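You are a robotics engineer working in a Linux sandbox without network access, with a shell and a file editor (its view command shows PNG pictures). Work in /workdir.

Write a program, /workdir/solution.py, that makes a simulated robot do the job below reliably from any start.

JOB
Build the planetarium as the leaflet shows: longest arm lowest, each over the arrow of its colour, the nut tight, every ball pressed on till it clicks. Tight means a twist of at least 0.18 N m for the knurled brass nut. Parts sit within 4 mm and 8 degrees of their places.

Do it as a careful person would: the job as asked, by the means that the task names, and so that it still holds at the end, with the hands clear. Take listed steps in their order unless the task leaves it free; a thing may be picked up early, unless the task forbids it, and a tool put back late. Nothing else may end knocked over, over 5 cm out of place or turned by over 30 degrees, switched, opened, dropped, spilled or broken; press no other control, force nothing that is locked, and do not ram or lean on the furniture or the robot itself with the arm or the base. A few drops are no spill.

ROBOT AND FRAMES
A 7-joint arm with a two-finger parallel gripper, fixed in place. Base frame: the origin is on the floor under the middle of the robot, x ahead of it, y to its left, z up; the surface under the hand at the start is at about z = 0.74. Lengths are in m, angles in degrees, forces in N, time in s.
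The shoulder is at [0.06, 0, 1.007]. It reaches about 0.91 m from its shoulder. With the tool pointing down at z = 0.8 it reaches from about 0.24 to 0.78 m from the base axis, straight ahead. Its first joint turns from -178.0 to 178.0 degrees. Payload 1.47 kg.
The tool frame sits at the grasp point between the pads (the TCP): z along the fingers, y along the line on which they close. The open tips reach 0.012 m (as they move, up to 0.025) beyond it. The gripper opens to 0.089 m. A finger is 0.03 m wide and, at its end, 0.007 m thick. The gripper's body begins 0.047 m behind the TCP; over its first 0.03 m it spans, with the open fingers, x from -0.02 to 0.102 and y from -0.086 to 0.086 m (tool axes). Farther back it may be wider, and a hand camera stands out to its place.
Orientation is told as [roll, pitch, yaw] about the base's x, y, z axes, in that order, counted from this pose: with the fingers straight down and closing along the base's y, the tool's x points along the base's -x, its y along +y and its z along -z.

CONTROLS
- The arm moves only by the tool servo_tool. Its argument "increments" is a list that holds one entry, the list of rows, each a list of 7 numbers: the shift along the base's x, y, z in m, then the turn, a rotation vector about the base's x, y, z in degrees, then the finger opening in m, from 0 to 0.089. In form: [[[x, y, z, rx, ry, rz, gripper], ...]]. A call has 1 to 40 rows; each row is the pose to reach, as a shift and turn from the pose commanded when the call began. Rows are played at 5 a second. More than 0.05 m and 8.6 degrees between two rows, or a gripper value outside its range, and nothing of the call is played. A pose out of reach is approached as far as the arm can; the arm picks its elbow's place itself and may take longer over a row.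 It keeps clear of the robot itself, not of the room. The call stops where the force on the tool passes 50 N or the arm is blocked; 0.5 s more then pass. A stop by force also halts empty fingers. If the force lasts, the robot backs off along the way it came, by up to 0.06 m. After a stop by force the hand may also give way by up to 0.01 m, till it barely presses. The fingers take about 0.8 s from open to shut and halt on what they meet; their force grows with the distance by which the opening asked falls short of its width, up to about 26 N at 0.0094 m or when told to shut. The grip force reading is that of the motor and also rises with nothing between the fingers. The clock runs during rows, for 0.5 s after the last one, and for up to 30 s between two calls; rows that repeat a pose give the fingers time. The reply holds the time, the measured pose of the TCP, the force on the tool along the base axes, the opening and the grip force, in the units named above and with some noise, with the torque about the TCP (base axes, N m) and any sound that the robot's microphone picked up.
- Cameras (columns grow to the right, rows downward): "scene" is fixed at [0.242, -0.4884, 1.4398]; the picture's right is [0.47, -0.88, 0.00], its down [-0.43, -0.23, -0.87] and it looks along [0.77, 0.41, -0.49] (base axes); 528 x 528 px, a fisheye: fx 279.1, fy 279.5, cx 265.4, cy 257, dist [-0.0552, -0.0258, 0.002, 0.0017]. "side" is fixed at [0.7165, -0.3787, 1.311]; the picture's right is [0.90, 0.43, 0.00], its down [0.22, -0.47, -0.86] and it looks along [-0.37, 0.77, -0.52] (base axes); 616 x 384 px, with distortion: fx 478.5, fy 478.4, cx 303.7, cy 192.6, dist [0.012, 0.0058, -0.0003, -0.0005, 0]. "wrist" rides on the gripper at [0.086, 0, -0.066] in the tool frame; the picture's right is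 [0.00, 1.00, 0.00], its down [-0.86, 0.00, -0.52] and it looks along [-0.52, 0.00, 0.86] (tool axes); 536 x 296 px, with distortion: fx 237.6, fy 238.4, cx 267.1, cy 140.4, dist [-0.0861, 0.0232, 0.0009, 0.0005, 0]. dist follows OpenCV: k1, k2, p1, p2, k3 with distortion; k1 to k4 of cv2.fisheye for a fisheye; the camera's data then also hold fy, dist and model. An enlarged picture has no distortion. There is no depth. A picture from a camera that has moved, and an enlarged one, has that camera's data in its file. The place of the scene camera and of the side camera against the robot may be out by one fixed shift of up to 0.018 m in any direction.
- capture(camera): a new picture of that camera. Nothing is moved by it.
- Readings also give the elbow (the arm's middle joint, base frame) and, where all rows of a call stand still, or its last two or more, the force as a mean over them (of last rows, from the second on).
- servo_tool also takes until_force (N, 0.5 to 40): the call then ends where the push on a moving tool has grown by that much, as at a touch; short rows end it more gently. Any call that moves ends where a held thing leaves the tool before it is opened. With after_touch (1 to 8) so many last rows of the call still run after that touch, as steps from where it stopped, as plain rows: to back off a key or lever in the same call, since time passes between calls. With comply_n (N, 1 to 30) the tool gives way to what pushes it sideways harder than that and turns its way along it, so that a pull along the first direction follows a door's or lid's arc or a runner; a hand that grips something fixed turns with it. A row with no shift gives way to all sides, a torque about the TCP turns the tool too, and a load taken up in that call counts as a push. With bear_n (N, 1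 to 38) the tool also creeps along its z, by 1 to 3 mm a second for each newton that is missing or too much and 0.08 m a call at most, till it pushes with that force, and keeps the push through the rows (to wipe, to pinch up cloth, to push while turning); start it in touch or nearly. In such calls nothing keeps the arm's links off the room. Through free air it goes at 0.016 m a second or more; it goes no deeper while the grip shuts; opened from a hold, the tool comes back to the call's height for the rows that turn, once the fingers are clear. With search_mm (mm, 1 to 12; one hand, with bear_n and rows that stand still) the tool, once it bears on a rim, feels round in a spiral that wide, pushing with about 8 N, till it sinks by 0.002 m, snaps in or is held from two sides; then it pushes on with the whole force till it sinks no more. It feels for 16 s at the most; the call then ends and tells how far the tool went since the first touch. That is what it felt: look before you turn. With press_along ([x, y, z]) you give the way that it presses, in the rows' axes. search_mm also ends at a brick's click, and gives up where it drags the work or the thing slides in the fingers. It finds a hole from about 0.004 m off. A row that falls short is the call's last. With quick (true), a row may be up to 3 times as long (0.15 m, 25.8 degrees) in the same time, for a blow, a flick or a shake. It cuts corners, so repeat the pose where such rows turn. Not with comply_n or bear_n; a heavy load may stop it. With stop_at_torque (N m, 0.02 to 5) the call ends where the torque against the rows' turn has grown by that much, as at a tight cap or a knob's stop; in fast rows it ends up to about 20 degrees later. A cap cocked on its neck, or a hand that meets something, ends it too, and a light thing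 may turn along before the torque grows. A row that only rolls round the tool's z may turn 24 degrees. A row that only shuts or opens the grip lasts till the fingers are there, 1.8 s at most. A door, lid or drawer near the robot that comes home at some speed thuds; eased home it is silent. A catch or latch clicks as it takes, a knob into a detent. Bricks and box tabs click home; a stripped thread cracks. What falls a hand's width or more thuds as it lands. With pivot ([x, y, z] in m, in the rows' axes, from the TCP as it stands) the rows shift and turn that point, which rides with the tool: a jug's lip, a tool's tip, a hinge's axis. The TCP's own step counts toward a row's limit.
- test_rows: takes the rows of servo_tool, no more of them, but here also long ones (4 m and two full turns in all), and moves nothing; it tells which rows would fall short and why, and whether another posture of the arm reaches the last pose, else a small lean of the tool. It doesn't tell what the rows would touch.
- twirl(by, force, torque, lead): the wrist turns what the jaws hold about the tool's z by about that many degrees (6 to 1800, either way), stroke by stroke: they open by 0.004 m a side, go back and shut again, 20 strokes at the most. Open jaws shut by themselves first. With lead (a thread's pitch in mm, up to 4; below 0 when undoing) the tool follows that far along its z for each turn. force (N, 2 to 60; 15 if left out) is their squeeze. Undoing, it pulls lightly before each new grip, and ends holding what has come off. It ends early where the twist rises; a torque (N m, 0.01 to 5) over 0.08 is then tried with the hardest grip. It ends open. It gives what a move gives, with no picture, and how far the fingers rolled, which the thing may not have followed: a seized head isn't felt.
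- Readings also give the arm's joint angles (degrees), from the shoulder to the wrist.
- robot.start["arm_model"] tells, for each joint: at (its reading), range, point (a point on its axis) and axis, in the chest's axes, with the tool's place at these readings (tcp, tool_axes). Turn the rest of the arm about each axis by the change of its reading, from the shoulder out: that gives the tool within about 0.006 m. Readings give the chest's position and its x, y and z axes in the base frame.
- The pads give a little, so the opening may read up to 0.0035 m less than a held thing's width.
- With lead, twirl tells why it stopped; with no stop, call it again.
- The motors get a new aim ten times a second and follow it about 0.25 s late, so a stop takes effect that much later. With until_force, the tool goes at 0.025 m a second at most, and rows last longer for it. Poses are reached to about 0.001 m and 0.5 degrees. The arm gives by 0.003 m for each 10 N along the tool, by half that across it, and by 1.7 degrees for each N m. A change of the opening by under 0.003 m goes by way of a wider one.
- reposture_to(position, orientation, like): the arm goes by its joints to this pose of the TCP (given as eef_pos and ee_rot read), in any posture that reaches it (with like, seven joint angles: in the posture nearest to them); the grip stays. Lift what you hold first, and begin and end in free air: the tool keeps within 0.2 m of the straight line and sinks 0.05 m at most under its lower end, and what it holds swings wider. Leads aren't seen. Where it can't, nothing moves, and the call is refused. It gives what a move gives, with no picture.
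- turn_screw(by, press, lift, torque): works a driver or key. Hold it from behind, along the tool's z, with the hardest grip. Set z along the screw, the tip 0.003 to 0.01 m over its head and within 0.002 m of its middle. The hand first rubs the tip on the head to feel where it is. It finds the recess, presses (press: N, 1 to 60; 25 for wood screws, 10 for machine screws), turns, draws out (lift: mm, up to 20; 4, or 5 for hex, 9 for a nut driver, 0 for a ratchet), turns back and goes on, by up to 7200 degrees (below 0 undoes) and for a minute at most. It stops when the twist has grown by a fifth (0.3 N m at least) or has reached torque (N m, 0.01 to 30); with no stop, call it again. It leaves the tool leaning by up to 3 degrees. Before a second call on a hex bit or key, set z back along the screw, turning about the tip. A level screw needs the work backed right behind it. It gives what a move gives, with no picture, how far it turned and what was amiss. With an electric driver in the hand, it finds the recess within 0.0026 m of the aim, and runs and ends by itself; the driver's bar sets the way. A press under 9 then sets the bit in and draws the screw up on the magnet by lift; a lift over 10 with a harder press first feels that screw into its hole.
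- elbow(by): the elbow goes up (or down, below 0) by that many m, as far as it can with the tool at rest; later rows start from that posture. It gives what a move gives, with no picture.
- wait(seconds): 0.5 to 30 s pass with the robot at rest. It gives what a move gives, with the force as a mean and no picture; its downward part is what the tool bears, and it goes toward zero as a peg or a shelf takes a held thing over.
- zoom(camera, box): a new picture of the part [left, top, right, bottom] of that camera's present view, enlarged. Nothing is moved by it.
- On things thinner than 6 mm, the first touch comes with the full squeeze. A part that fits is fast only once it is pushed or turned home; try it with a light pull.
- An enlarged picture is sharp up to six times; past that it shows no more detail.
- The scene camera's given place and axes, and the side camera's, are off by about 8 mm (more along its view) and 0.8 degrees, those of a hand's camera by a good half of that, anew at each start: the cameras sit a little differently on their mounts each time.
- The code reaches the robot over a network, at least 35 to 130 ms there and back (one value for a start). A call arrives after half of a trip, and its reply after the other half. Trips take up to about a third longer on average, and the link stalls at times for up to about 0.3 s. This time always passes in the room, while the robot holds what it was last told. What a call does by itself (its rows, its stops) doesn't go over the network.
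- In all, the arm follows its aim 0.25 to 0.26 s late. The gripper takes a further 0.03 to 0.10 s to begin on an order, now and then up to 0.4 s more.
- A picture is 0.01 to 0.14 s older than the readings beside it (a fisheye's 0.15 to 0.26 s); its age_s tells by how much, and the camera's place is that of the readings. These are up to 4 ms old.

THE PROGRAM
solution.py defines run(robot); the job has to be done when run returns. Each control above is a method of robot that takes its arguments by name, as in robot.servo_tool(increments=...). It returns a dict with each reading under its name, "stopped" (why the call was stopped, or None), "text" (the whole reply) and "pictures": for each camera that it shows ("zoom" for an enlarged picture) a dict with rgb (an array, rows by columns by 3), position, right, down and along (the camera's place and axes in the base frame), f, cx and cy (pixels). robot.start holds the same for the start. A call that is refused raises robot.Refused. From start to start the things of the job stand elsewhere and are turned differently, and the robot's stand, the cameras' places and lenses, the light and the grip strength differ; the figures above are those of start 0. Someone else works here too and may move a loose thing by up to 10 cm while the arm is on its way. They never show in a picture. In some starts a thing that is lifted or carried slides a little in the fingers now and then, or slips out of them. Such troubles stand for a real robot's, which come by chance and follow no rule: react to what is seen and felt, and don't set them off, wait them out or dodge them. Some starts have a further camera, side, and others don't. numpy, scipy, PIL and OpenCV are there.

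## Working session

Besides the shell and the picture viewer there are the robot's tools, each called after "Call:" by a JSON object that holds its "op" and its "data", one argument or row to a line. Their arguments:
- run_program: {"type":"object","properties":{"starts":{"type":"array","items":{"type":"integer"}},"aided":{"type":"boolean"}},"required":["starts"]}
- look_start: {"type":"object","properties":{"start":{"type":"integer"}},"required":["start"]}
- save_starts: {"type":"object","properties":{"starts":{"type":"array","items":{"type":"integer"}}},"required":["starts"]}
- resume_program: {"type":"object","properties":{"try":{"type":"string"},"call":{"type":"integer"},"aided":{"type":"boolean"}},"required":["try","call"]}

Start 0 reads:
clock: 0.0
eef_pos: [0.201, 0.2943, 1.0519]
ee_rot: [0.0, 0.0, 0.0]
force: [0.9, -0.8, -0.5]
ft_torque: [-0.01, 0.01, 0.02]
finger_gap: 0.0887
grip_force: 0.0
joint angles: [65.4, -29.9, -0.8, 130.8, -0.4, 79.2, -115.2]
elbow: [0.0195, -0.0919, 1.2873]
chest position: [0.0001, -0.0, 1.0072]
chest axes: [[1.0, -0.0002, 0.0], [0.0002, 1.0, 0.0], [0.0, 0.0, 1.0]]
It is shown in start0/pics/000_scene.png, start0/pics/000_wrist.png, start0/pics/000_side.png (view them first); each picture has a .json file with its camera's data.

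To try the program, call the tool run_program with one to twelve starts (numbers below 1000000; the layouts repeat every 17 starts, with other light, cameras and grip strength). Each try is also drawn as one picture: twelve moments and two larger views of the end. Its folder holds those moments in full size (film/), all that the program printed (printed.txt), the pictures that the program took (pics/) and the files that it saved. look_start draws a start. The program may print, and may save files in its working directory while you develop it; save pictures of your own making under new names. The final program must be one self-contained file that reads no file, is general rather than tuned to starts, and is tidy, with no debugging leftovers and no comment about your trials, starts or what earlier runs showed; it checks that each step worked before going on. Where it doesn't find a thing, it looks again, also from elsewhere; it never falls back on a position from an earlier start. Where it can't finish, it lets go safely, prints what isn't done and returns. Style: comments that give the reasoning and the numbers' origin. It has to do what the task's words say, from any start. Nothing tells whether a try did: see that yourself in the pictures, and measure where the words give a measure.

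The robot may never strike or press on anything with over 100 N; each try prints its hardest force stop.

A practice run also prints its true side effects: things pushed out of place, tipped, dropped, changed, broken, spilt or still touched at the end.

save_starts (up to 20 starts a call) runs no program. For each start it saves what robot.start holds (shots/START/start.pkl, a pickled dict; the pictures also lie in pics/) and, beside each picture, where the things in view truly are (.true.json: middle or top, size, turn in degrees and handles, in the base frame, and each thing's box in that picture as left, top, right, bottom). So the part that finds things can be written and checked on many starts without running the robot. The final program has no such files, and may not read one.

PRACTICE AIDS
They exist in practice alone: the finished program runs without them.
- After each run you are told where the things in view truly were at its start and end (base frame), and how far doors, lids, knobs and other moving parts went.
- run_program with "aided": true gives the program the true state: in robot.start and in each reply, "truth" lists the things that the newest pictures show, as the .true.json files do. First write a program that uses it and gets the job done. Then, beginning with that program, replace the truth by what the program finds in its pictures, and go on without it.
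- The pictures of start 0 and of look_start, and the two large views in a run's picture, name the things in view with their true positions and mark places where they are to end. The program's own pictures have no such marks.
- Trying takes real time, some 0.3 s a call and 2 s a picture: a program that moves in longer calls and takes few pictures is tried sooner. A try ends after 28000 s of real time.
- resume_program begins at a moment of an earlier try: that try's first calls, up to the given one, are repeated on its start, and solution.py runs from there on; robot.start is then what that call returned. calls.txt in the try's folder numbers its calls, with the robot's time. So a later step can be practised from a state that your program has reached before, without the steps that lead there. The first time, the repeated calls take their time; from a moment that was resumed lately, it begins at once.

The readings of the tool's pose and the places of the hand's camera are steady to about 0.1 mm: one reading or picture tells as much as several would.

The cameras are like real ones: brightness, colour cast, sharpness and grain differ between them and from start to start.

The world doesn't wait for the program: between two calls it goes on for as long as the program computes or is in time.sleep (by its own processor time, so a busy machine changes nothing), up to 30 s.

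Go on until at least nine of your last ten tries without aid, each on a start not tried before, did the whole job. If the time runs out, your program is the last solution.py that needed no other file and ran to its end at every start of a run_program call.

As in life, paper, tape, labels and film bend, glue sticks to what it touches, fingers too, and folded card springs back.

```bash
cd /workdir; ls -laR . | head -50; for f in start0/pics/*.json; do echo $f; cat $f; echo; done; nproc; free -g; python3 -c "import cv2, scipy, numpy; print(cv2.__version__, scipy.__version__, numpy.__version__)"; pip list 2>/dev/null
```

```text
.:
total 16
drwxr-xr-x  4 agent agent 4096 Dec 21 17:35 .
drwxr-xr-x 22 root  root  4096 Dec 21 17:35 ..
drwxr-xr-x  2 agent agent 4096 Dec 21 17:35 pics
drwxr-xr-x  3 agent agent 4096 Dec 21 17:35 start0

./pics:
total 8
drwxr-xr-x 2 agent agent 4096 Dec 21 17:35 .
drwxr-xr-x 4 agent agent 4096 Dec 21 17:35 ..

./start0:
total 12
drwxr-xr-x 3 agent agent 4096 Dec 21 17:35 .
drwxr-xr-x 4 agent agent 4096 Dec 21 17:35 ..
drwxr-xr-x 2 agent agent 4096 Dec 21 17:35 pics

./start0/pics:
total 912
drwxr-xr-x 2 agent agent   4096 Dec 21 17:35 .
drwxr-xr-x 3 agent agent   4096 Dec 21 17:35 ..
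-rw-r--r-- 1 agent agent    272 Jan  1  1970 000_scene.json
-rw-r--r-- 1 agent agent 315769 Jan  1  1970 000_scene.png
-rw-r--r-- 1 agent agent    275 Jan  1  1970 000_side.json
-rw-r--r-- 1 agent agent 358704 Jan  1  1970 000_side.png
-rw-r--r-- 1 agent agent    275 Jan  1  1970 000_wrist.json
-rw-r--r-- 1 agent agent 233063 Jan  1  1970 000_wrist.png
start0/pics/000_scene.json
{"position": [0.242, -0.4884, 1.4398], "right": [0.4683, -0.8835, 0.0], "down": [-0.4321, -0.229, -0.8723], "along": [0.7707, 0.4085, -0.489], "f": 279.1, "cx": 265.4, "cy": 257.0, "fy": 279.5, "dist": [-0.0552, -0.0258, 0.002, 0.0017], "model": "fisheye", "age_s": 0.239}
start0/pics/000_side.json
{"position": [0.7165, -0.3787, 1.311], "right": [0.9028, 0.4301, 0.0], "down": [0.2225, -0.4669, -0.8559], "along": [-0.3681, 0.7727, -0.5172], "f": 478.5, "cx": 303.7, "cy": 192.6, "fy": 478.4, "dist": [0.012, 0.0058, -0.0003, -0.0005, 0], "model": "radial", "age_s": 0.086}
start0/pics/000_wrist.json
{"position": [0.1136, 0.2946, 1.1187], "right": [0.0018, 1.0, -0.0004], "down": [0.8556, -0.0014, 0.5177], "along": [0.5177, -0.0013, -0.8556], "f": 237.6, "cx": 267.1, "cy": 140.4, "fy": 238.4, "dist": [-0.0861, 0.0232, 0.0009, 0.0005, 0], "model": "radial", "age_s": 0.093}
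2
               total        used        free      shared  buff/cache   available
Mem:               3           0           3           0           0           3
Swap:              0           0           0
4.12.0 1.16.1 2.3.5
```

View /workdir/start0/pics/000_scene.png

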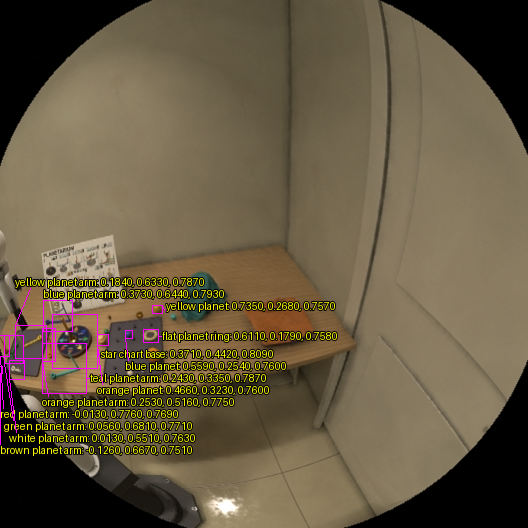

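View /workdir/start0/pics/000_wrist.png

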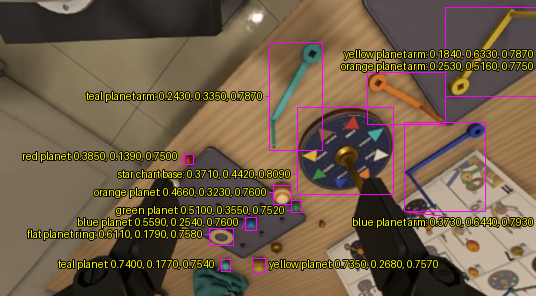

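View /workdir/start0/pics/000_side.png

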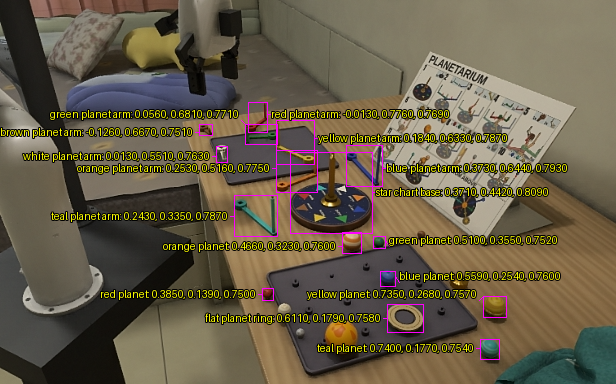

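Call:
{"op": "save_starts", "data": {
  "starts": [0,1,2,3,4,5,6,7,8,9,10,11,12,13,14,15,16]
}}

```text
shots/0: start.pkl, pics/000_scene.true.json, pics/000_wrist.true.json, pics/000_side.true.json
shots/1: start.pkl, pics/000_scene.true.json, pics/000_wrist.true.json, pics/000_side.true.json
shots/2: start.pkl, pics/000_scene.true.json, pics/000_wrist.true.json, pics/000_side.true.json
shots/3: start.pkl, pics/000_scene.true.json, pics/000_wrist.true.json, pics/000_side.true.json
shots/4: start.pkl, pics/000_scene.true.json, pics/000_wrist.true.json, pics/000_side.true.json
shots/5: start.pkl, pics/000_scene.true.json, pics/000_wrist.true.json, pics/000_side.true.json
shots/6: start.pkl, pics/000_scene.true.json, pics/000_wrist.true.json, pics/000_side.true.json
shots/7: start.pkl, pics/000_scene.true.json, pics/000_wrist.true.json, pics/000_side.true.json
shots/8: start.pkl, pics/000_scene.true.json, pics/000_wrist.true.json, pics/000_side.true.json
shots/9: start.pkl, pics/000_scene.true.json, pics/000_wrist.true.json, pics/000_side.true.json
shots/10: start.pkl, pics/000_scene.true.json, pics/000_wrist.true.json, pics/000_side.true.json
shots/11: start.pkl, pics/000_scene.true.json, pics/000_wrist.true.json, pics/000_side.true.json
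shots/12: start.pkl, pics/000_scene.true.json, pics/000_wrist.true.json, pics/000_side.true.json
shots/13: start.pkl, pics/000_scene.true.json, pics/000_wrist.true.json, pics/000_side.true.json
shots/14: start.pkl, pics/000_scene.true.json, pics/000_wrist.true.json, pics/000_side.true.json
shots/15: start.pkl, pics/000_scene.true.json, pics/000_wrist.true.json, pics/000_side.true.json
shots/16: start.pkl, pics/000_scene.true.json, pics/000_wrist.true.json, pics/000_side.true.json
```

```bash
cd /workdir; ls -R shots/0; cat shots/0/pics/000_side.true.json; echo; python3 -c "
import pickle
d=pickle.load(open('shots/0/start.pkl','rb'))
for k,v in d.items():
    if k=='pictures':
        for c,p in v.items():
            print(c,{a:(b if a!='rgb' else b.shape) for a,b in p.items()})
    else: print(k,':',v)
"
```

```text
shots/0:
pics
start.pkl

shots/0/pics:
000_scene.json
000_scene.png
000_scene.true.json
000_side.json
000_side.png
000_side.true.json
000_wrist.json
000_wrist.png
000_wrist.true.json
{"time_s": 0.0, "things": [{"name": "star chart base", "centre": [0.371, 0.442, 0.809], "size": [0.18, 0.18, 0.139], "yaw": -45.0, "tilt": 0, "foot_top_z": [0.74, 0.879], "box": [290, 152, 372, 233]}, {"name": "blue planet arm", "centre": [0.373, 0.644, 0.793], "size": [0.165, 0.028, 0.107], "yaw": -45.0, "tilt": 0, "foot_top_z": [0.739, 0.847], "box": [346, 145, 382, 186]}, {"name": "teal planet arm", "centre": [0.243, 0.335, 0.787], "size": [0.15, 0.028, 0.095], "yaw": -27.0, "tilt": 0, "foot_top_z": [0.739, 0.835], "box": [234, 195, 277, 236]}, {"name": "yellow planet arm", "centre": [0.184, 0.633, 0.787], "size": [0.135, 0.028, 0.082], "yaw": 161.0, "tilt": 0, "foot_top_z": [0.745, 0.829], "box": [276, 120, 314, 164]}, {"name": "flat planet ring", "centre": [0.611, 0.179,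 0.758], "size": [0.056, 0.056, 0.004], "yaw": -45.0, "tilt": 0, "foot_top_z": [0.756, 0.76], "box": [387, 304, 423, 332]}, {"name": "orange planet arm", "centre": [0.253, 0.516, 0.775], "size": [0.12, 0.028, 0.07], "yaw": 64.0, "tilt": 0, "foot_top_z": [0.739, 0.811], "box": [276, 150, 317, 192]}, {"name": "red planet arm", "centre": [-0.013, 0.776, 0.769], "size": [0.105, 0.028, 0.058], "yaw": 91.0, "tilt": 0, "foot_top_z": [0.739, 0.799], "box": [248, 102, 267, 132]}, {"name": "green planet arm", "centre": [0.056, 0.681, 0.771], "size": [0.09, 0.048, 0.05], "yaw": -150.0, "tilt": 1, "foot_top_z": [0.745, 0.796], "box": [245, 124, 277, 144]}, {"name": "white planet arm", "centre": [0.013, 0.551, 0.763], "size": [0.075, 0.028, 0.034], "yaw": -48.0, "tilt": 1, "foot_top_z": [0.745, 0.78], "box": [216, 146, 227, 162]}, {"name": "brown planet arm", "centre": [-0.126, 0.667, 0.751], "size": [0.06, 0.028, 0.022], "yaw": -28.0, "tilt": 0, "foot_top_z": [0.74, 0.762], "box": [199, 124, 212, 135]}, {"name": "blue planet", "centre": [0.559, 0.254, 0.76], "size": [0.024, 0.023, 0.028], "yaw": -45.0, "tilt": 0, "foot_top_z": [0.746, 0.774], "box": [380, 271, 395, 286]}, {"name": "teal planet", "centre": [0.74, 0.177, 0.754], "size": [0.025, 0.024, 0.029], "yaw": -107.0, "tilt": 0, "foot_top_z": [0.74, 0.769], "box": [480, 339, 499, 359]}, {"name": "yellow planet", "centre": [0.735, 0.268, 0.757], "size": [0.037, 0.037, 0.035], "yaw": -165.0, "tilt": 0, "foot_top_z": [0.74, 0.775], "box": [483, 296, 506, 317]}, {"name": "orange planet", "centre": [0.466, 0.323, 0.76], "size": [0.037, 0.035, 0.041], "yaw": 9.0, "tilt": 0, "foot_top_z": [0.74, 0.781], "box": [342, 232, 361, 253]}, {"name": "red planet", "centre": [0.385, 0.139, 0.75], "size": [0.017, 0.017, 0.02], "yaw": -20.0, "tilt":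 0, "foot_top_z": [0.74, 0.76], "box": [262, 288, 273, 300]}, {"name": "green planet", "centre": [0.51, 0.355, 0.752], "size": [0.021, 0.02, 0.025], "yaw": -102.0, "tilt": 0, "foot_top_z": [0.74, 0.765], "box": [373, 236, 385, 248]}]}
stopped : None
text : clock: 0.0
eef_pos: [0.201, 0.2943, 1.0519]
ee_rot: [0.0, 0.0, 0.0]
force: [0.9, -0.8, -0.5]
ft_torque: [-0.01, 0.01, 0.02]
finger_gap: 0.0887
grip_force: 0.0
joint angles: [65.4, -29.9, -0.8, 130.8, -0.4, 79.2, -115.2]
elbow: [0.0195, -0.0919, 1.2873]
chest position: [0.0001, -0.0, 1.0072]
chest axes: [[1.0, -0.0002, 0.0], [0.0002, 1.0, 0.0], [0.0, 0.0, 1.0]]
clock : 0.0
eef_pos : [0.201, 0.2943, 1.0519]
ee_rot : [0.0, 0.0, 0.0]
force : [0.9, -0.8, -0.5]
ft_torque : [-0.01, 0.01, 0.02]
finger_gap : 0.0887
grip_force : 0.0
joint angles : [65.4, -29.9, -0.8, 130.8, -0.4, 79.2, -115.2]
elbow : [0.0195, -0.0919, 1.2873]
chest position : [0.0001, -0.0, 1.0072]
chest axes : [[1.0, -0.0002, 0.0], [0.0002, 1.0, 0.0], [0.0, 0.0, 1.0]]
scene {'position': array([ 0.242 , -0.4884,  1.4398]), 'right': array([ 0.4683, -0.8835,  0.    ]), 'down': array([-0.4321, -0.229 , -0.8723]), 'along': array([ 0.7707,  0.4085, -0.489 ]), 'f': 279.1, 'cx': 265.4, 'cy': 257.0, 'fy': 279.5, 'dist': array([-0.0552, -0.0258,  0.002 ,  0.0017]), 'model': 'fisheye', 'age_s': 0.239, 'rgb': (528, 528, 3)}
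wrist {'position': array([0.1136, 0.2946, 1.1187]), 'right': array([ 1.8e-03,  1.0e+00, -4.0e-04]), 'down': array([ 0.8556, -0.0014,  0.5177]), 'along': array([ 0.5177, -0.0013, -0.8556]), 'f': 237.6, 'cx': 267.1, 'cy': 140.4, 'fy': 238.4, 'dist': array([-0.0861,  0.0232,  0.0009,  0.0005,  0.    ]), 'model': 'radial', 'age_s': 0.093, 'rgb': (296, 536, 3)}
side {'position': array([ 0.7165, -0.3787,  1.311 ]), 'right': array([0.9028, 0.4301, 0.    ]), 'down': array([ 0.2225, -0.4669, -0.8559]), 'along': array([-0.3681,  0.7727, -0.5172]), 'f': 478.5, 'cx': 303.7, 'cy': 192.6, 'fy': 478.4, 'dist': array([ 0.012 ,  0.0058, -0.0003, -0.0005,  0.    ]), 'model': 'radial', 'age_s': 0.086, 'rgb': (384, 616, 3)}
arm_model : {'at': [65.4, -29.94, -0.76, 130.77, -0.39, 79.16, -115.18], 'range': [[-175.0, 175.0], [-116.0, 118.0], [-175.0, 175.0], [-3.0, 181.0], [-175.0, 175.0], [-95.0, 178.0], [-175.0, 175.0]], 'point': [[0.06, 0.0, 0.0], [0.06, 0.0, 0.0], [-0.0009, -0.133, 0.2539], [0.0187, -0.0919, 0.2801], [0.1685, 0.2255, 0.2918], [0.1685, 0.2255, 0.2918], [0.2009, 0.2942, 0.1948]], 'axis': [[0.0, 0.0, 1.0], [-0.9092, 0.4163, 0.0], [-0.2078, -0.4538, 0.8665], [-0.9043, 0.4268, 0.0067], [0.418, 0.8888, -0.1879], [-0.9049, 0.4256, 0.0], [0.0, 0.0, -1.0]], 'slides': [False, False, False, False, False, False, False], 'tcp': [0.2009, 0.2942, 0.045], 'tool_axes': [[-1.0, 0.0002, 0.0], [0.0002, 1.0, 0.0], [0.0, 0.0, -1.0]]}
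```

View /workdir/shots/0/pics/000_side.png

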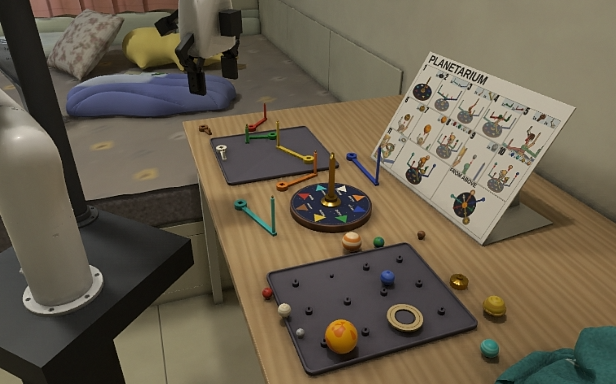

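```bash
cd /workdir; mkdir -p v; python3 -c "
import cv2, numpy as np
for k,(a,b) in enumerate([(0,6),(6,12),(12,17)]):
    ims=[cv2.imread(f'shots/{i}/pics/000_side.png') for i in range(a,b)]
    ims=[cv2.resize(i,(616,384)) for i in ims]
    while len(ims)<6: ims.append(np.zeros_like(ims[0]))
    cv2.imwrite(f'v/side{k}.png',np.vstack([np.hstack(ims[i:i+2]) for i in (0,2,4)]))
ims=[cv2.resize(cv2.imread(f'shots/{i}/pics/000_wrist.png'),(536,296)) for i in range(17)]+[np.zeros((296,536,3),np.uint8)]
cv2.imwrite('v/wrist.png',np.vstack([np.hstack(ims[i:i+3]) for i in range(0,18,3)]))
import pickle
for i in range(17):
    d=pickle.load(open(f'shots/{i}/start.pkl','rb'))
    print(i,d['eef_pos'],d['ee_rot'],d['joint angles'],{c:(p['rgb'].shape,p['f'],list(p['position'].round(2))) for c,p in d['pictures'].items()}, d['chest position'])
" | sed 's/np.float64//g'
```

```text
0 [0.201, 0.2943, 1.0519] [0.0, 0.0, 0.0] [65.4, -29.9, -0.8, 130.8, -0.4, 79.2, -115.2] {'scene': ((528, 528, 3), 279.1, [(0.24), (-0.49), (1.44)]), 'wrist': ((296, 536, 3), 237.6, [(0.11), (0.29), (1.12)]), 'side': ((384, 616, 3), 478.5, [(0.72), (-0.38), (1.31)])} [0.0001, -0.0, 1.0072]
1 [0.1648, 0.4473, 1.0774] [0.0, 0.0, 0.0] [75.9, -3.8, 0.9, 103.1, 0.1, 80.7, -103.2] {'scene': ((528, 528, 3), 279.1, [(0.4), (0.65), (1.43)]), 'wrist': ((296, 536, 3), 237.6, [(0.08), (0.45), (1.14)]), 'side': ((384, 616, 3), 514.4, [(0.36), (-0.65), (1.24)])} [-0.0001, -0.0, 1.007]
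2 [0.4176, 0.1989, 1.0624] [0.0, 0.0, 0.0] [68.0, -16.7, -33.5, 115.4, -9.3, 78.8, -142.6] {'scene': ((528, 528, 3), 279.1, [(0.24), (-0.65), (1.44)]), 'wrist': ((296, 536, 3), 237.6, [(0.33), (0.2), (1.13)]), 'side': ((384, 616, 3), 473.7, [(0.45), (-0.9), (1.08)])} [-0.0, -0.0, 1.007]
3 [0.3555, -0.3018, 1.0025] [0.0, 0.0, 0.0] [-45.7, -10.2, 0.1, 122.1, 0.0, 68.2, 134.4] {'scene': ((528, 528, 3), 279.1, [(0.4), (0.64), (1.27)]), 'wrist': ((296, 536, 3), 237.6, [(0.27), (-0.3), (1.07)]), 'side': ((384, 616, 3), 514.4, [(-0.01), (-0.88), (1.18)])} [0.0001, -0.0001, 1.0071]
4 [0.0218, 0.5008, 1.0175] [0.0, 0.0, 0.0] [94.1, 4.7, 0.2, 103.0, 0.0, 72.3, -85.6] {'scene': ((528, 528, 3), 279.1, [(0.38), (-0.64), (1.44)]), 'wrist': ((296, 536, 3), 237.6, [(-0.06), (0.5), (1.08)]), 'side': ((384, 616, 3), 466.9, [(0.65), (-0.44), (1.16)])} [0.0, -0.0, 1.0071]
5 [0.3199, 0.3513, 1.0631] [0.0, 0.0, 0.0] [52.9, -8.3, 0.5, 110.1, 0.1, 78.1, -126.5] {'scene': ((528, 528, 3), 279.1, [(0.41), (-0.64), (1.43)]), 'wrist': ((296, 536, 3), 237.6, [(0.23), (0.35), (1.13)]), 'side': ((384, 616, 3), 508.1, [(0.65), (-0.65), (1.1)])} [-0.0, 0.0002, 1.007]
6 [0.4016, 0.1497, 1.0367] [0.0, 0.0, 0.0] [73.4, -28.5, -40.2, 125.3, -18.4, 77.9, -139.3] {'scene': ((528, 528, 3), 279.1, [(0.21), (-0.48), (1.27)]), 'wrist': ((296, 536, 3), 237.6, [(0.31), (0.15), (1.1)]), 'side': ((384, 616, 3), 514.4, [(-0.56), (0.41), (1.1)])} [0.0001, -0.0002, 1.0071]
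7 [0.4748, 0.1296, 1.0525] [0.0, 0.0, 0.0] [96.7, -27.1, -64.9, 111.1, -24.6, 81.9, -141.9] {'scene': ((528, 528, 3), 279.1, [(0.23), (0.5), (1.43)]), 'wrist': ((296, 536, 3), 237.6, [(0.39), (0.13), (1.12)]), 'side': ((384, 616, 3), 471.3, [(0.79), (-0.59), (1.12)])} [-0.0, -0.0001, 1.007]
8 [0.4885, -0.0247, 1.0583] [0.0, 0.0, 0.0] [85.0, -39.1, -65.3, 110.1, -35.0, 88.9, -153.6] {'scene': ((528, 528, 3), 279.1, [(0.07), (0.64), (1.28)]), 'wrist': ((296, 536, 3), 237.6, [(0.4), (-0.02), (1.12)]), 'side': ((384, 616, 3), 514.4, [(0.32), (-0.49), (1.1)])} [-0.0001, 0.0, 1.0069]
9 [0.4564, 0.0362, 1.0593] [0.0, 0.0, 0.0] [84.5, -39.9, -57.6, 115.9, -32.9, 88.6, -145.0] {'scene': ((528, 528, 3), 279.1, [(0.41), (0.49), (1.27)]), 'wrist': ((296, 536, 3), 237.6, [(0.37), (0.04), (1.13)]), 'side': ((384, 616, 3), 444.5, [(-0.14), (0.77), (1.32)])} [-0.0001, -0.0, 1.007]
10 [0.4604, -0.0479, 1.0403] [0.0, 0.0, 0.0] [-93.8, -48.0, 61.0, 116.9, 40.6, 91.1, 137.4] {'scene': ((528, 528, 3), 279.1, [(0.39), (0.49), (1.27)]), 'wrist': ((296, 536, 3), 237.6, [(0.37), (-0.05), (1.11)]), 'side': ((384, 616, 3), 514.4, [(-0.61), (0.43), (1.13)])} [0.0, -0.0001, 1.007]
11 [0.228, -0.3344, 0.9994] [0.0, 0.0, 0.0] [-62.4, -19.6, -0.8, 131.2, -0.2, 68.3, 116.9] {'scene': ((528, 528, 3), 279.1, [(0.23), (0.65), (1.43)]), 'wrist': ((296, 536, 3), 237.6, [(0.14), (-0.33), (1.07)]), 'side': ((384, 616, 3), 474.3, [(0.11), (-1.0), (1.15)])} [0.0001, 0.0001, 1.007]
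12 [0.3513, -0.2733, 0.9997] [0.0, 0.0, 0.0] [-43.5, -14.6, 0.3, 126.7, 0.1, 67.9, 136.8] {'scene': ((528, 528, 3), 279.1, [(0.07), (0.63), (1.29)]), 'wrist': ((296, 536, 3), 237.6, [(0.26), (-0.27), (1.07)]), 'side': ((384, 616, 3), 514.4, [(-0.24), (0.77), (1.1)])} [-0.0001, -0.0, 1.0071]
13 [0.3958, -0.2397, 1.0432] [0.0, 0.0, 0.0] [-39.5, -12.9, 3.5, 118.0, 0.8, 74.9, 143.7] {'scene': ((528, 528, 3), 279.1, [(0.07), (0.49), (1.44)]), 'wrist': ((296, 536, 3), 237.6, [(0.31), (-0.24), (1.11)]), 'side': ((384, 616, 3), 460.0, [(-0.09), (-0.49), (1.23)])} [-0.0002, -0.0001, 1.0069]
14 [0.4703, -0.1613, 1.0126] [0.0, 0.0, 0.0] [-56.8, -8.4, 33.3, 117.0, 4.9, 70.1, 154.5] {'scene': ((528, 528, 3), 279.1, [(0.07), (0.65), (1.27)]), 'wrist': ((296, 536, 3), 237.6, [(0.38), (-0.16), (1.08)]), 'side': ((384, 616, 3), 498.0, [(0.7), (-0.56), (1.06)])} [0.0, -0.0001, 1.0069]
15 [0.4023, -0.3515, 1.0382] [0.0, 0.0, 0.0] [-45.7, 2.2, -0.1, 102.7, 0.0, 75.1, 134.2] {'scene': ((528, 528, 3), 279.1, [(0.06), (0.62), (1.29)]), 'wrist': ((296, 536, 3), 237.6, [(0.32), (-0.35), (1.1)]), 'side': ((384, 616, 3), 484.5, [(-0.06), (-0.7), (1.08)])} [0.0001, -0.0001, 1.0071]
16 [0.3463, -0.24, 0.9834] [0.0, 0.0, 0.0] [-44.5, -19.2, 4.1, 133.5, 1.5, 65.6, 138.7] {'scene': ((528, 528, 3), 279.1, [(0.04), (0.63), (1.43)]), 'wrist': ((296, 536, 3), 237.6, [(0.26), (-0.24), (1.05)]), 'side': ((384, 616, 3), 460.1, [(0.32), (-0.91), (1.22)])} [-0.0, 0.0, 1.0069]
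```

View /workdir/v/side0.png

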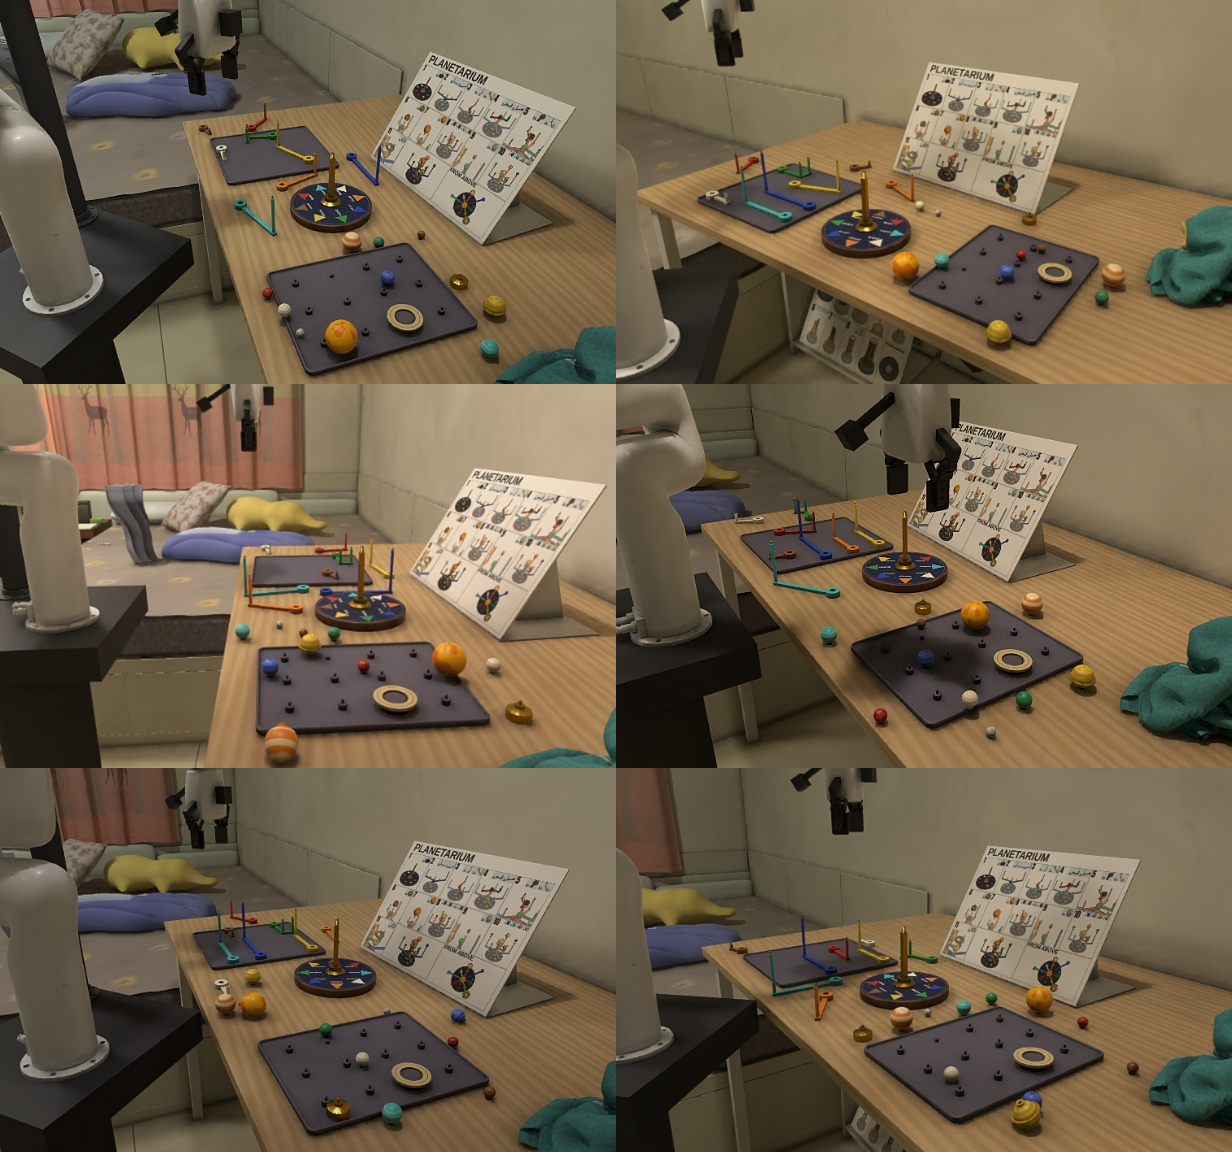

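View /workdir/v/wrist.png

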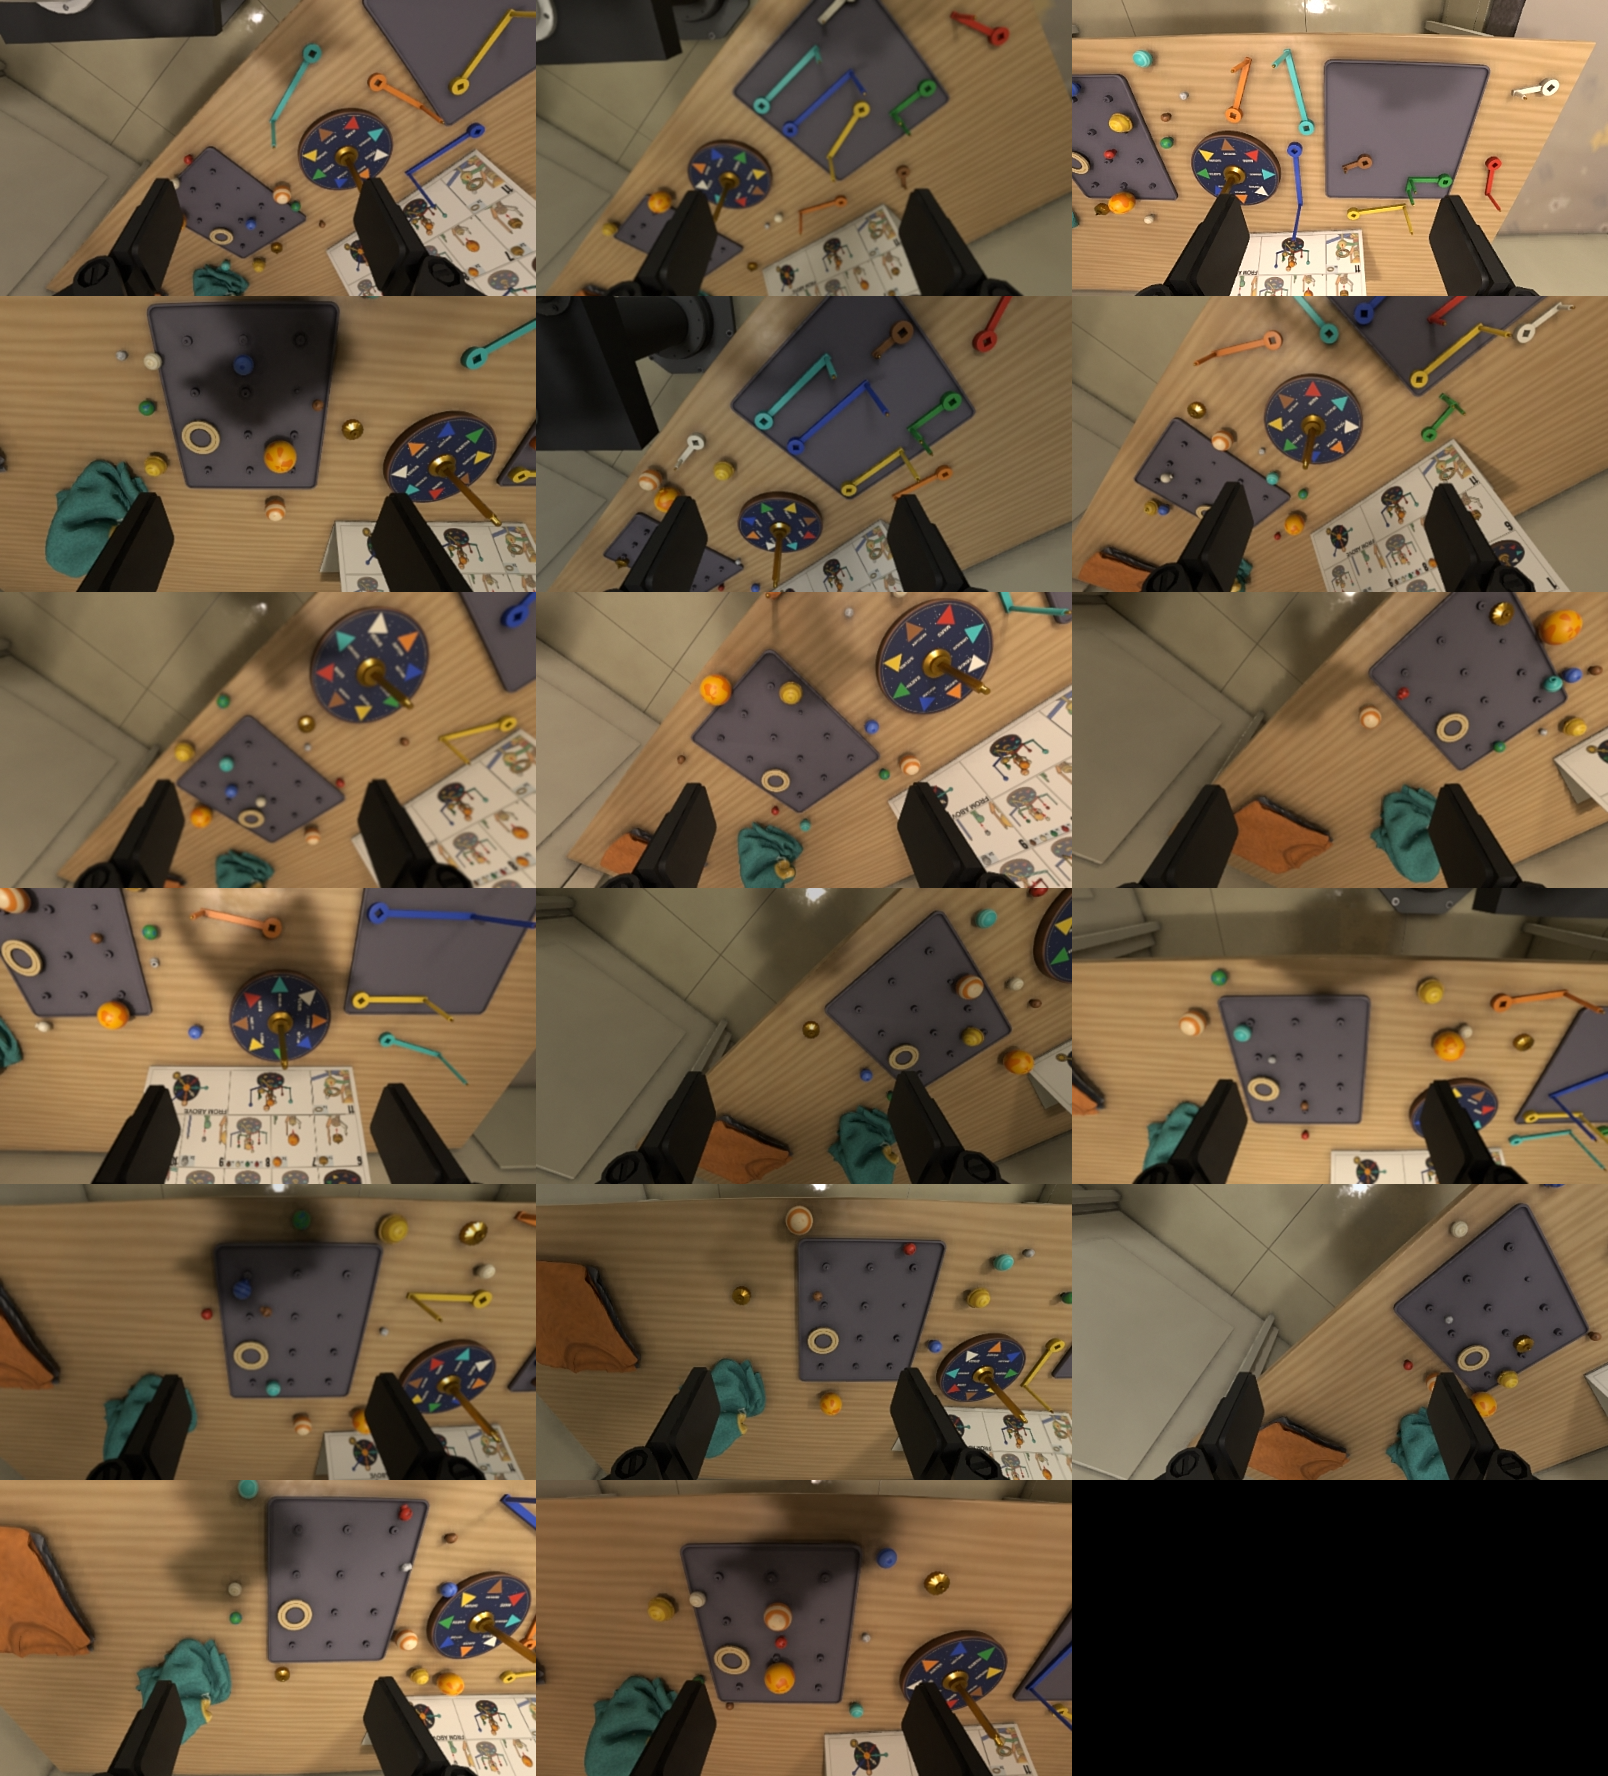

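```bash
cd /workdir; cat > solution.py <<'E'
def run(robot):
    print(robot.start['truth'])
    for box in ([275,55,465,215],[280,55,370,125],[350,65,465,135],[275,100,370,160],[350,105,455,170],[275,135,370,200],[340,150,440,215],[190,160,310,260],[80,140,200,240],[290,220,410,300],[400,210,520,320],[290,280,410,350]):
        r=robot.zoom(camera='side',box=box)
        print(r['text'], {k:(v if k!='rgb' else v.shape) for k,v in r['pictures']['zoom'].items()})
E
```

```text
(no output)
```

Call:
{"op": "run_program", "data": {
  "starts": [1],
  "aided": true
}}

```text
start 1: the program ran to its end; ended at 1 s after 12 calls; force stops 0; side effects: none; picture: runs/002_start1/film.png
truly, at the start (base frame, m): star chart base middle [0.408, 0.289, 0.809], turned 150.0 degrees; blue planet arm middle [0.241, 0.47, 0.799], turned 135.0 degrees; teal planet arm middle [0.199, 0.417, 0.793], turned 135.0 degrees; yellow planet arm middle [0.299, 0.525, 0.787], turned -26.0 degrees; flat planet ring middle [0.717, 0.074, 0.758], turned -45.0 degrees; orange planet arm middle [0.501, 0.489, 0.775], turned -67.0 degrees; red planet arm middle [0.112, 0.726, 0.769], turned -109.0 degrees; green planet arm middle [0.24, 0.644, 0.771], turned -45.0 degrees; white planet arm middle [0.083, 0.498, 0.763], turned -45.0 degrees; brown planet arm middle [0.414, 0.664, 0.751], turned 16.0 degrees; blue planet middle [0.636, 0.083, 0.76], turned 55.0 degrees; teal planet middle [0.532, 0.136, 0.76], turned -107.0 degrees; yellow planet middle [0.576, -0.063, 0.757], turned 11.0 degrees; orange planet middle [0.809, 0.045, 0.76], turned -88.0 degrees; red planet middle [0.681, 0.141, 0.756], turned -130.0 degrees; green planet middle [0.767, 0.0, 0.752],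 turned -49.0 degrees
truly, at the end (base frame, m): star chart base middle [0.408, 0.289, 0.809], turned 150.0 degrees; blue planet arm middle [0.241, 0.47, 0.799], turned 135.0 degrees; teal planet arm middle [0.199, 0.417, 0.793], turned 135.0 degrees; yellow planet arm middle [0.299, 0.525, 0.787], turned -26.0 degrees; flat planet ring middle [0.717, 0.074, 0.758], turned -45.0 degrees; orange planet arm middle [0.501, 0.489, 0.775], turned -67.0 degrees; red planet arm middle [0.112, 0.726, 0.769], turned -109.0 degrees; green planet arm middle [0.24, 0.644, 0.771], turned -45.0 degrees; white planet arm middle [0.083, 0.498, 0.763], turned -45.0 degrees; brown planet arm middle [0.414, 0.664, 0.751], turned 16.0 degrees; blue planet middle [0.636, 0.083, 0.76], turned 55.0 degrees; teal planet middle [0.532, 0.136, 0.76], turned -107.0 degrees; yellow planet middle [0.576, -0.063, 0.757], turned 11.0 degrees; orange planet middle [0.809, 0.045, 0.76], turned -88.0 degrees; red planet middle [0.681, 0.141, 0.756], turned -130.0 degrees; green planet middle [0.767, 0.0, 0.752], turned -49.0 degrees
y': 594.3, 'age_s': 0.131, 'rgb': (385, 616, 3)}
5.88 times; it has an f, cx and cy of its own {'position': array([ 0.3648, -0.6479,  1.2435]), 'right': array([ 0.9882, -0.1533,  0.    ]), 'down': array([-0.0626, -0.4034, -0.9129]), 'along': array([ 0.1399,  0.9021, -0.4082]), 'f': 3023.0, 'cx': -272.3, 'cy': 515.9, 'age_s': 0.135, 'rgb': (385, 616, 3)}
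5.92 times; it has an f, cx and cy of its own {'position': array([ 0.3648, -0.6479,  1.2435]), 'right': array([ 0.9882, -0.1533,  0.    ]), 'down': array([-0.0626, -0.4034, -0.9129]), 'along': array([ 0.1399,  0.9021, -0.4082]), 'f': 3047.5, 'cx': 196.7, 'cy': 341.2, 'age_s': 0.128, 'rgb': (385, 616, 3)}
5.92 times; it has an f, cx and cy of its own {'position': array([ 0.3648, -0.6479,  1.2435]), 'right': array([ 0.9882, -0.1533,  0.    ]), 'down': array([-0.0626, -0.4034, -0.9129]), 'along': array([ 0.1399,  0.9021, -0.4082]), 'f': 3047.5, 'cx': -203.0, 'cy': 252.2, 'age_s': 0.122, 'rgb': (385, 616, 3)}
3.85 times; it has an f, cx and cy of its own {'position': array([ 0.3648, -0.6479,  1.2435]), 'right': array([ 0.9882, -0.1533,  0.    ]), 'down': array([-0.0626, -0.4034, -0.9129]), 'along': array([ 0.1399,  0.9021, -0.4082]), 'f': 1979.8, 'cx': 514.3, 'cy': 125.4, 'age_s': 0.105, 'rgb': (385, 616, 3)}
3.85 times; it has an f, cx and cy of its own {'position': array([ 0.3648, -0.6479,  1.2435]), 'right': array([ 0.9882, -0.1533,  0.    ]), 'down': array([-0.0626, -0.4034, -0.9129]), 'along': array([ 0.1399,  0.9021, -0.4082]), 'f': 1981.4, 'cx': 937.0, 'cy': 202.4, 'age_s': 0.109, 'rgb': (385, 616, 3)}
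4.82 times; it has an f, cx and cy of its own {'position': array([ 0.3648, -0.6479,  1.2435]), 'right': array([ 0.9882, -0.1533,  0.    ]), 'down': array([-0.0626, -0.4034, -0.9129]), 'along': array([ 0.1399,  0.9021, -0.4082]), 'f': 2478.2, 'cx': 84.9, 'cy': -132.2, 'age_s': 0.126, 'rgb': (385, 616, 3)}
3.50 times; it has an f, cx and cy of its own {'position': array([ 0.3648, -0.6479,  1.2435]), 'right': array([ 0.9882, -0.1533,  0.    ]), 'down': array([-0.0626, -0.4034, -0.9129]), 'along': array([ 0.1399,  0.9021, -0.4082]), 'f': 1801.5, 'cx': -238.6, 'cy': -60.9, 'age_s': 0.129, 'rgb': (385, 616, 3)}
5.13 times; it has an f, cx and cy of its own {'position': array([ 0.3648, -0.6479,  1.2435]), 'right': array([ 0.9882, -0.1533,  0.    ]), 'down': array([-0.0626, -0.4034, -0.9129]), 'along': array([ 0.1399,  0.9021, -0.4082]), 'f': 2640.7, 'cx': 70.3, 'cy': -435.5, 'age_s': 0.113, 'rgb': (385, 616, 3)}
```

```bash
cd /workdir; ls runs/*; ls runs/002_start1/pics; head -c 6000 runs/002_start1/printed.txt; cat runs/002_start1/calls.txt; python3 -c "
import cv2, numpy as np,glob
fs=sorted(glob.glob('runs/002_start1/pics/*zoom.png'))
ims=[cv2.imread(f) for f in fs]
cv2.imwrite('v/a.png',np.vstack([np.hstack(ims[i:i+2]) for i in (0,2,4)]))
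cv2.imwrite('v/b.png',np.vstack([np.hstack(ims[i:i+2]) for i in (6,8,10)]))
"
```

```text
calls.txt
film
film.png
pics
printed.txt
solution.py
000_scene.json
000_scene.png
000_side.json
000_side.png
000_wrist.json
000_wrist.png
001_zoom.json
001_zoom.png
002_zoom.json
002_zoom.png
003_zoom.json
003_zoom.png
004_zoom.json
004_zoom.png
005_zoom.json
005_zoom.png
006_zoom.json
006_zoom.png
007_zoom.json
007_zoom.png
008_zoom.json
008_zoom.png
009_zoom.json
009_zoom.png
010_zoom.json
010_zoom.png
011_zoom.json
011_zoom.png
012_zoom.json
012_zoom.png
[{'name': 'star chart base', 'centre': [0.408, 0.289, 0.809], 'size': [0.18, 0.18, 0.139], 'yaw': 150.0, 'tilt': 0, 'foot_top_z': [0.74, 0.879]}, {'name': 'blue planet arm', 'centre': [0.241, 0.47, 0.799], 'size': [0.165, 0.028, 0.107], 'yaw': 135.0, 'tilt': 0, 'foot_top_z': [0.745, 0.853]}, {'name': 'teal planet arm', 'centre': [0.199, 0.417, 0.793], 'size': [0.15, 0.028, 0.095], 'yaw': 135.0, 'tilt': 0, 'foot_top_z': [0.745, 0.841]}, {'name': 'yellow planet arm', 'centre': [0.299, 0.525, 0.787], 'size': [0.135, 0.028, 0.082], 'yaw': -26.0, 'tilt': 0, 'foot_top_z': [0.745, 0.829]}, {'name': 'flat planet ring', 'centre': [0.717, 0.074, 0.758], 'size': [0.056, 0.056, 0.004], 'yaw': -45.0, 'tilt': 0, 'foot_top_z': [0.756, 0.76]}, {'name': 'orange planet arm', 'centre': [0.501, 0.489, 0.775], 'size': [0.12, 0.028, 0.07], 'yaw': -67.0, 'tilt': 0, 'foot_top_z': [0.739, 0.811]}, {'name': 'red planet arm', 'centre': [0.112, 0.726, 0.769], 'size': [0.105, 0.028, 0.058], 'yaw': -109.0, 'tilt': 0, 'foot_top_z': [0.739, 0.799]}, {'name': 'green planet arm', 'centre': [0.24, 0.644, 0.771], 'size': [0.09, 0.048, 0.05], 'yaw': -45.0, 'tilt': 1, 'foot_top_z': [0.745, 0.796]}, {'name': 'white planet arm', 'centre': [0.083, 0.498, 0.763], 'size':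 [0.075, 0.028, 0.034], 'yaw': -45.0, 'tilt': 1, 'foot_top_z': [0.745, 0.78]}, {'name': 'brown planet arm', 'centre': [0.414, 0.664, 0.751], 'size': [0.06, 0.028, 0.022], 'yaw': 16.0, 'tilt': 0, 'foot_top_z': [0.74, 0.762]}, {'name': 'blue planet', 'centre': [0.636, 0.083, 0.76], 'size': [0.024, 0.023, 0.028], 'yaw': 55.0, 'tilt': 0, 'foot_top_z': [0.746, 0.774]}, {'name': 'teal planet', 'centre': [0.532, 0.136, 0.76], 'size': [0.025, 0.024, 0.029], 'yaw': -107.0, 'tilt': 1, 'foot_top_z': [0.746, 0.775]}, {'name': 'yellow planet', 'centre': [0.576, -0.063, 0.757], 'size': [0.037, 0.037, 0.035], 'yaw': 11.0, 'tilt': 0, 'foot_top_z': [0.74, 0.775]}, {'name': 'orange planet', 'centre': [0.809, 0.045, 0.76], 'size': [0.037, 0.035, 0.041], 'yaw': -88.0, 'tilt': 0, 'foot_top_z': [0.74, 0.781]}, {'name': 'red planet', 'centre': [0.681, 0.141, 0.756], 'size': [0.017, 0.017, 0.02], 'yaw': -130.0, 'tilt': 0, 'foot_top_z': [0.746, 0.766]}, {'name': 'green planet', 'centre': [0.767, 0.0, 0.752], 'size': [0.021, 0.02, 0.025], 'yaw': -49.0, 'tilt': 0, 'foot_top_z': [0.74, 0.765]}]
2.41 times; it has an f, cx and cy of its own {'position': array([ 0.3648, -0.6479,  1.2435]), 'right': array([ 0.9882, -0.1533,  0.    ]), 'down': array([-0.0626, -0.4034, -0.9129]), 'along': array([ 0.1399,  0.9021, -0.4082]), 'f': 1239.1, 'cx': 148.4, 'cy': 331.0, 'age_s': 0.137, 'rgb': (385, 616, 3)}
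5.51 times; it has an f, cx and cy of its own {'position': array([ 0.3648, -0.6479,  1.2435]), 'right': array([ 0.9882, -0.1533,  0.    ]), 'down': array([-0.0626, -0.4034, -0.9129]), 'along': array([ 0.1399,  0.9021, -0.4082]), 'f': 2835.1, 'cx': 190.6, 'cy': 757.4, 'age_s': 0.121, 'rgb': (385, 616, 3)}
5.36 times; it has an f, cx and cy of its own {'position': array([ 0.3648, -0.6479,  1.2435]), 'right': array([ 0.9882, -0.1533,  0.    ]), 'down': array([-0.0626, -0.4034, -0.9129]), 'along': array([ 0.1399,  0.9021, -0.4082]), 'f': 2758.2, 'cx': -248.1, 'cy': 688.3, 'age_s': 0.114, 'rgb': (385, 616, 3)}
6.42 times; it has an f, cx and cy of its own {'position': array([ 0.3648, -0.6479,  1.2435]), 'right': array([ 0.9882, -0.1533,  0.    ]), 'down': array([-0.0626, -0.4034, -0.9129]), 'along': array([ 0.1399,  0.9021, -0.4082]), 'f': 3303.1, 'cx': 187.3, 'cy': 594.3, 'age_s': 0.131, 'rgb': (385, 616, 3)}
5.88 times; it has an f, cx and cy of its own {'position': array([ 0.3648, -0.6479,  1.2435]), 'right': array([ 0.9882, -0.1533,  0.    ]), 'down': array([-0.0626, -0.4034, -0.9129]), 'along': array([ 0.1399,  0.9021, -0.4082]), 'f': 3023.0, 'cx': -272.3, 'cy': 515.9, 'age_s': 0.135, 'rgb': (385, 616, 3)}
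5.92 times; it has an f, cx and cy of its own {'position': array([ 0.3648, -0.6479,  1.2435]), 'right': array([ 0.9882, -0.1533,  0.    ]), 'down': array([-0.0626, -0.4034, -0.9129]), 'along': array([ 0.1399,  0.9021, -0.4082]), 'f': 3047.5, 'cx': 196.7, 'cy': 341.2, 'age_s': 0.128, 'rgb': (385, 616, 3)}
5.92 times; it has an f, cx and cy of its own {'position': array([ 0.3648, -0.6479,  1.2435]), 'right': array([ 0.9882, -0.1533,  0.    ]), 'down': array([-0.0626, -0.4034, -0.9129]), 'along': array([ 0.1399,  0.9021, -0.4082]), 'f': 3047.5, 'cx': -203.0, 'cy': 252.2, 'age_s': 0.122, 'rgb': (385, 616, 3)}
3.85 times; it has an f, cx and cy of its own {'position': array([ 0.3648, -0.6479,  1.2435]), 'right': array([ 0.9882, -0.1533,  0.    ]), 'down': array([-0.0626, -0.4034, -0.9129]), 'along': array([ 0.1399,  0.9021, -0.4082]), 'f': 1979.8, 'cx': 514.3, 'cy': 125.4, 'age_s': 0.105, 'rgb': (385, 616, 3)}
3.85 times; it has an f, cx and cy of its own {'position': array([ 0.3648, -0.6479,  1.2435]), 'right': array([ 0.9882, -0.1533,  0.    ]), 'down': array([-0.0626, -0.4034, -0.9129]), 'along': array([ 0.1399,  0.9021, -0.4082]), 'f': 1981.4, 'cx': 937.0, 'cy': 202.4, 'age_s': 0.109, 'rgb': (385, 616, 3)}
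4.82 times; it has an f, cx and cy of its own {'position': array([ 0.3648, -0.6479,  1.2435]), 'right': array([ 0.9882, -0.1533,  0.    ]), 'down': array([-0.0626, -0.4034, -0.9129]), 'along': array([ 0.1399,  0.9021, -0.4082]), 'f': 2478.2, 'cx': 84.9, 'cy': -132.2, 'age_s': 0.126, 'rgb': (385, 616, 3)}
3.50 times; it has an f, cx and cy of its own {'position': array([ 0.3648, -0.6479,  1.2435]), 'right': array([ 0.9882, -0.1533,  0.    ]), 'down': array([-0.0626, -0.4034, -0.9129]), 'along': array([ 0.1399,  0.9021, -0.4082]), 'f': 1801.5, 'cx': -238.6, 'cy': -60.9, 'age_s': 0.129, 'rgb': (385, 616, 3)}
5.13 times; it has an f, cx and cy of its own {'position': array([ 0.3648, -0.6479,  1.2435]), 'right': array([ 0.9882, -0.1533,  0.    ]), 'down': array([-0.0626, -0.4034, -0.9129]), 'along': array([ 0.1399,  0.9021, -0.4082]), 'f': 2640.7, 'cx': 70.3, 'cy': -435.5, 'age_s': 0.113, 'rgb': (385, 1 0.1 s zoom
2 0.1 s zoom
3 0.2 s zoom
4 0.2 s zoom
5 0.3 s zoom
6 0.4 s zoom
7 0.4 s zoom
8 0.5 s zoom
9 0.6 s zoom
10 0.6 s zoom
11 0.7 s zoom
12 0.7 s zoom
```

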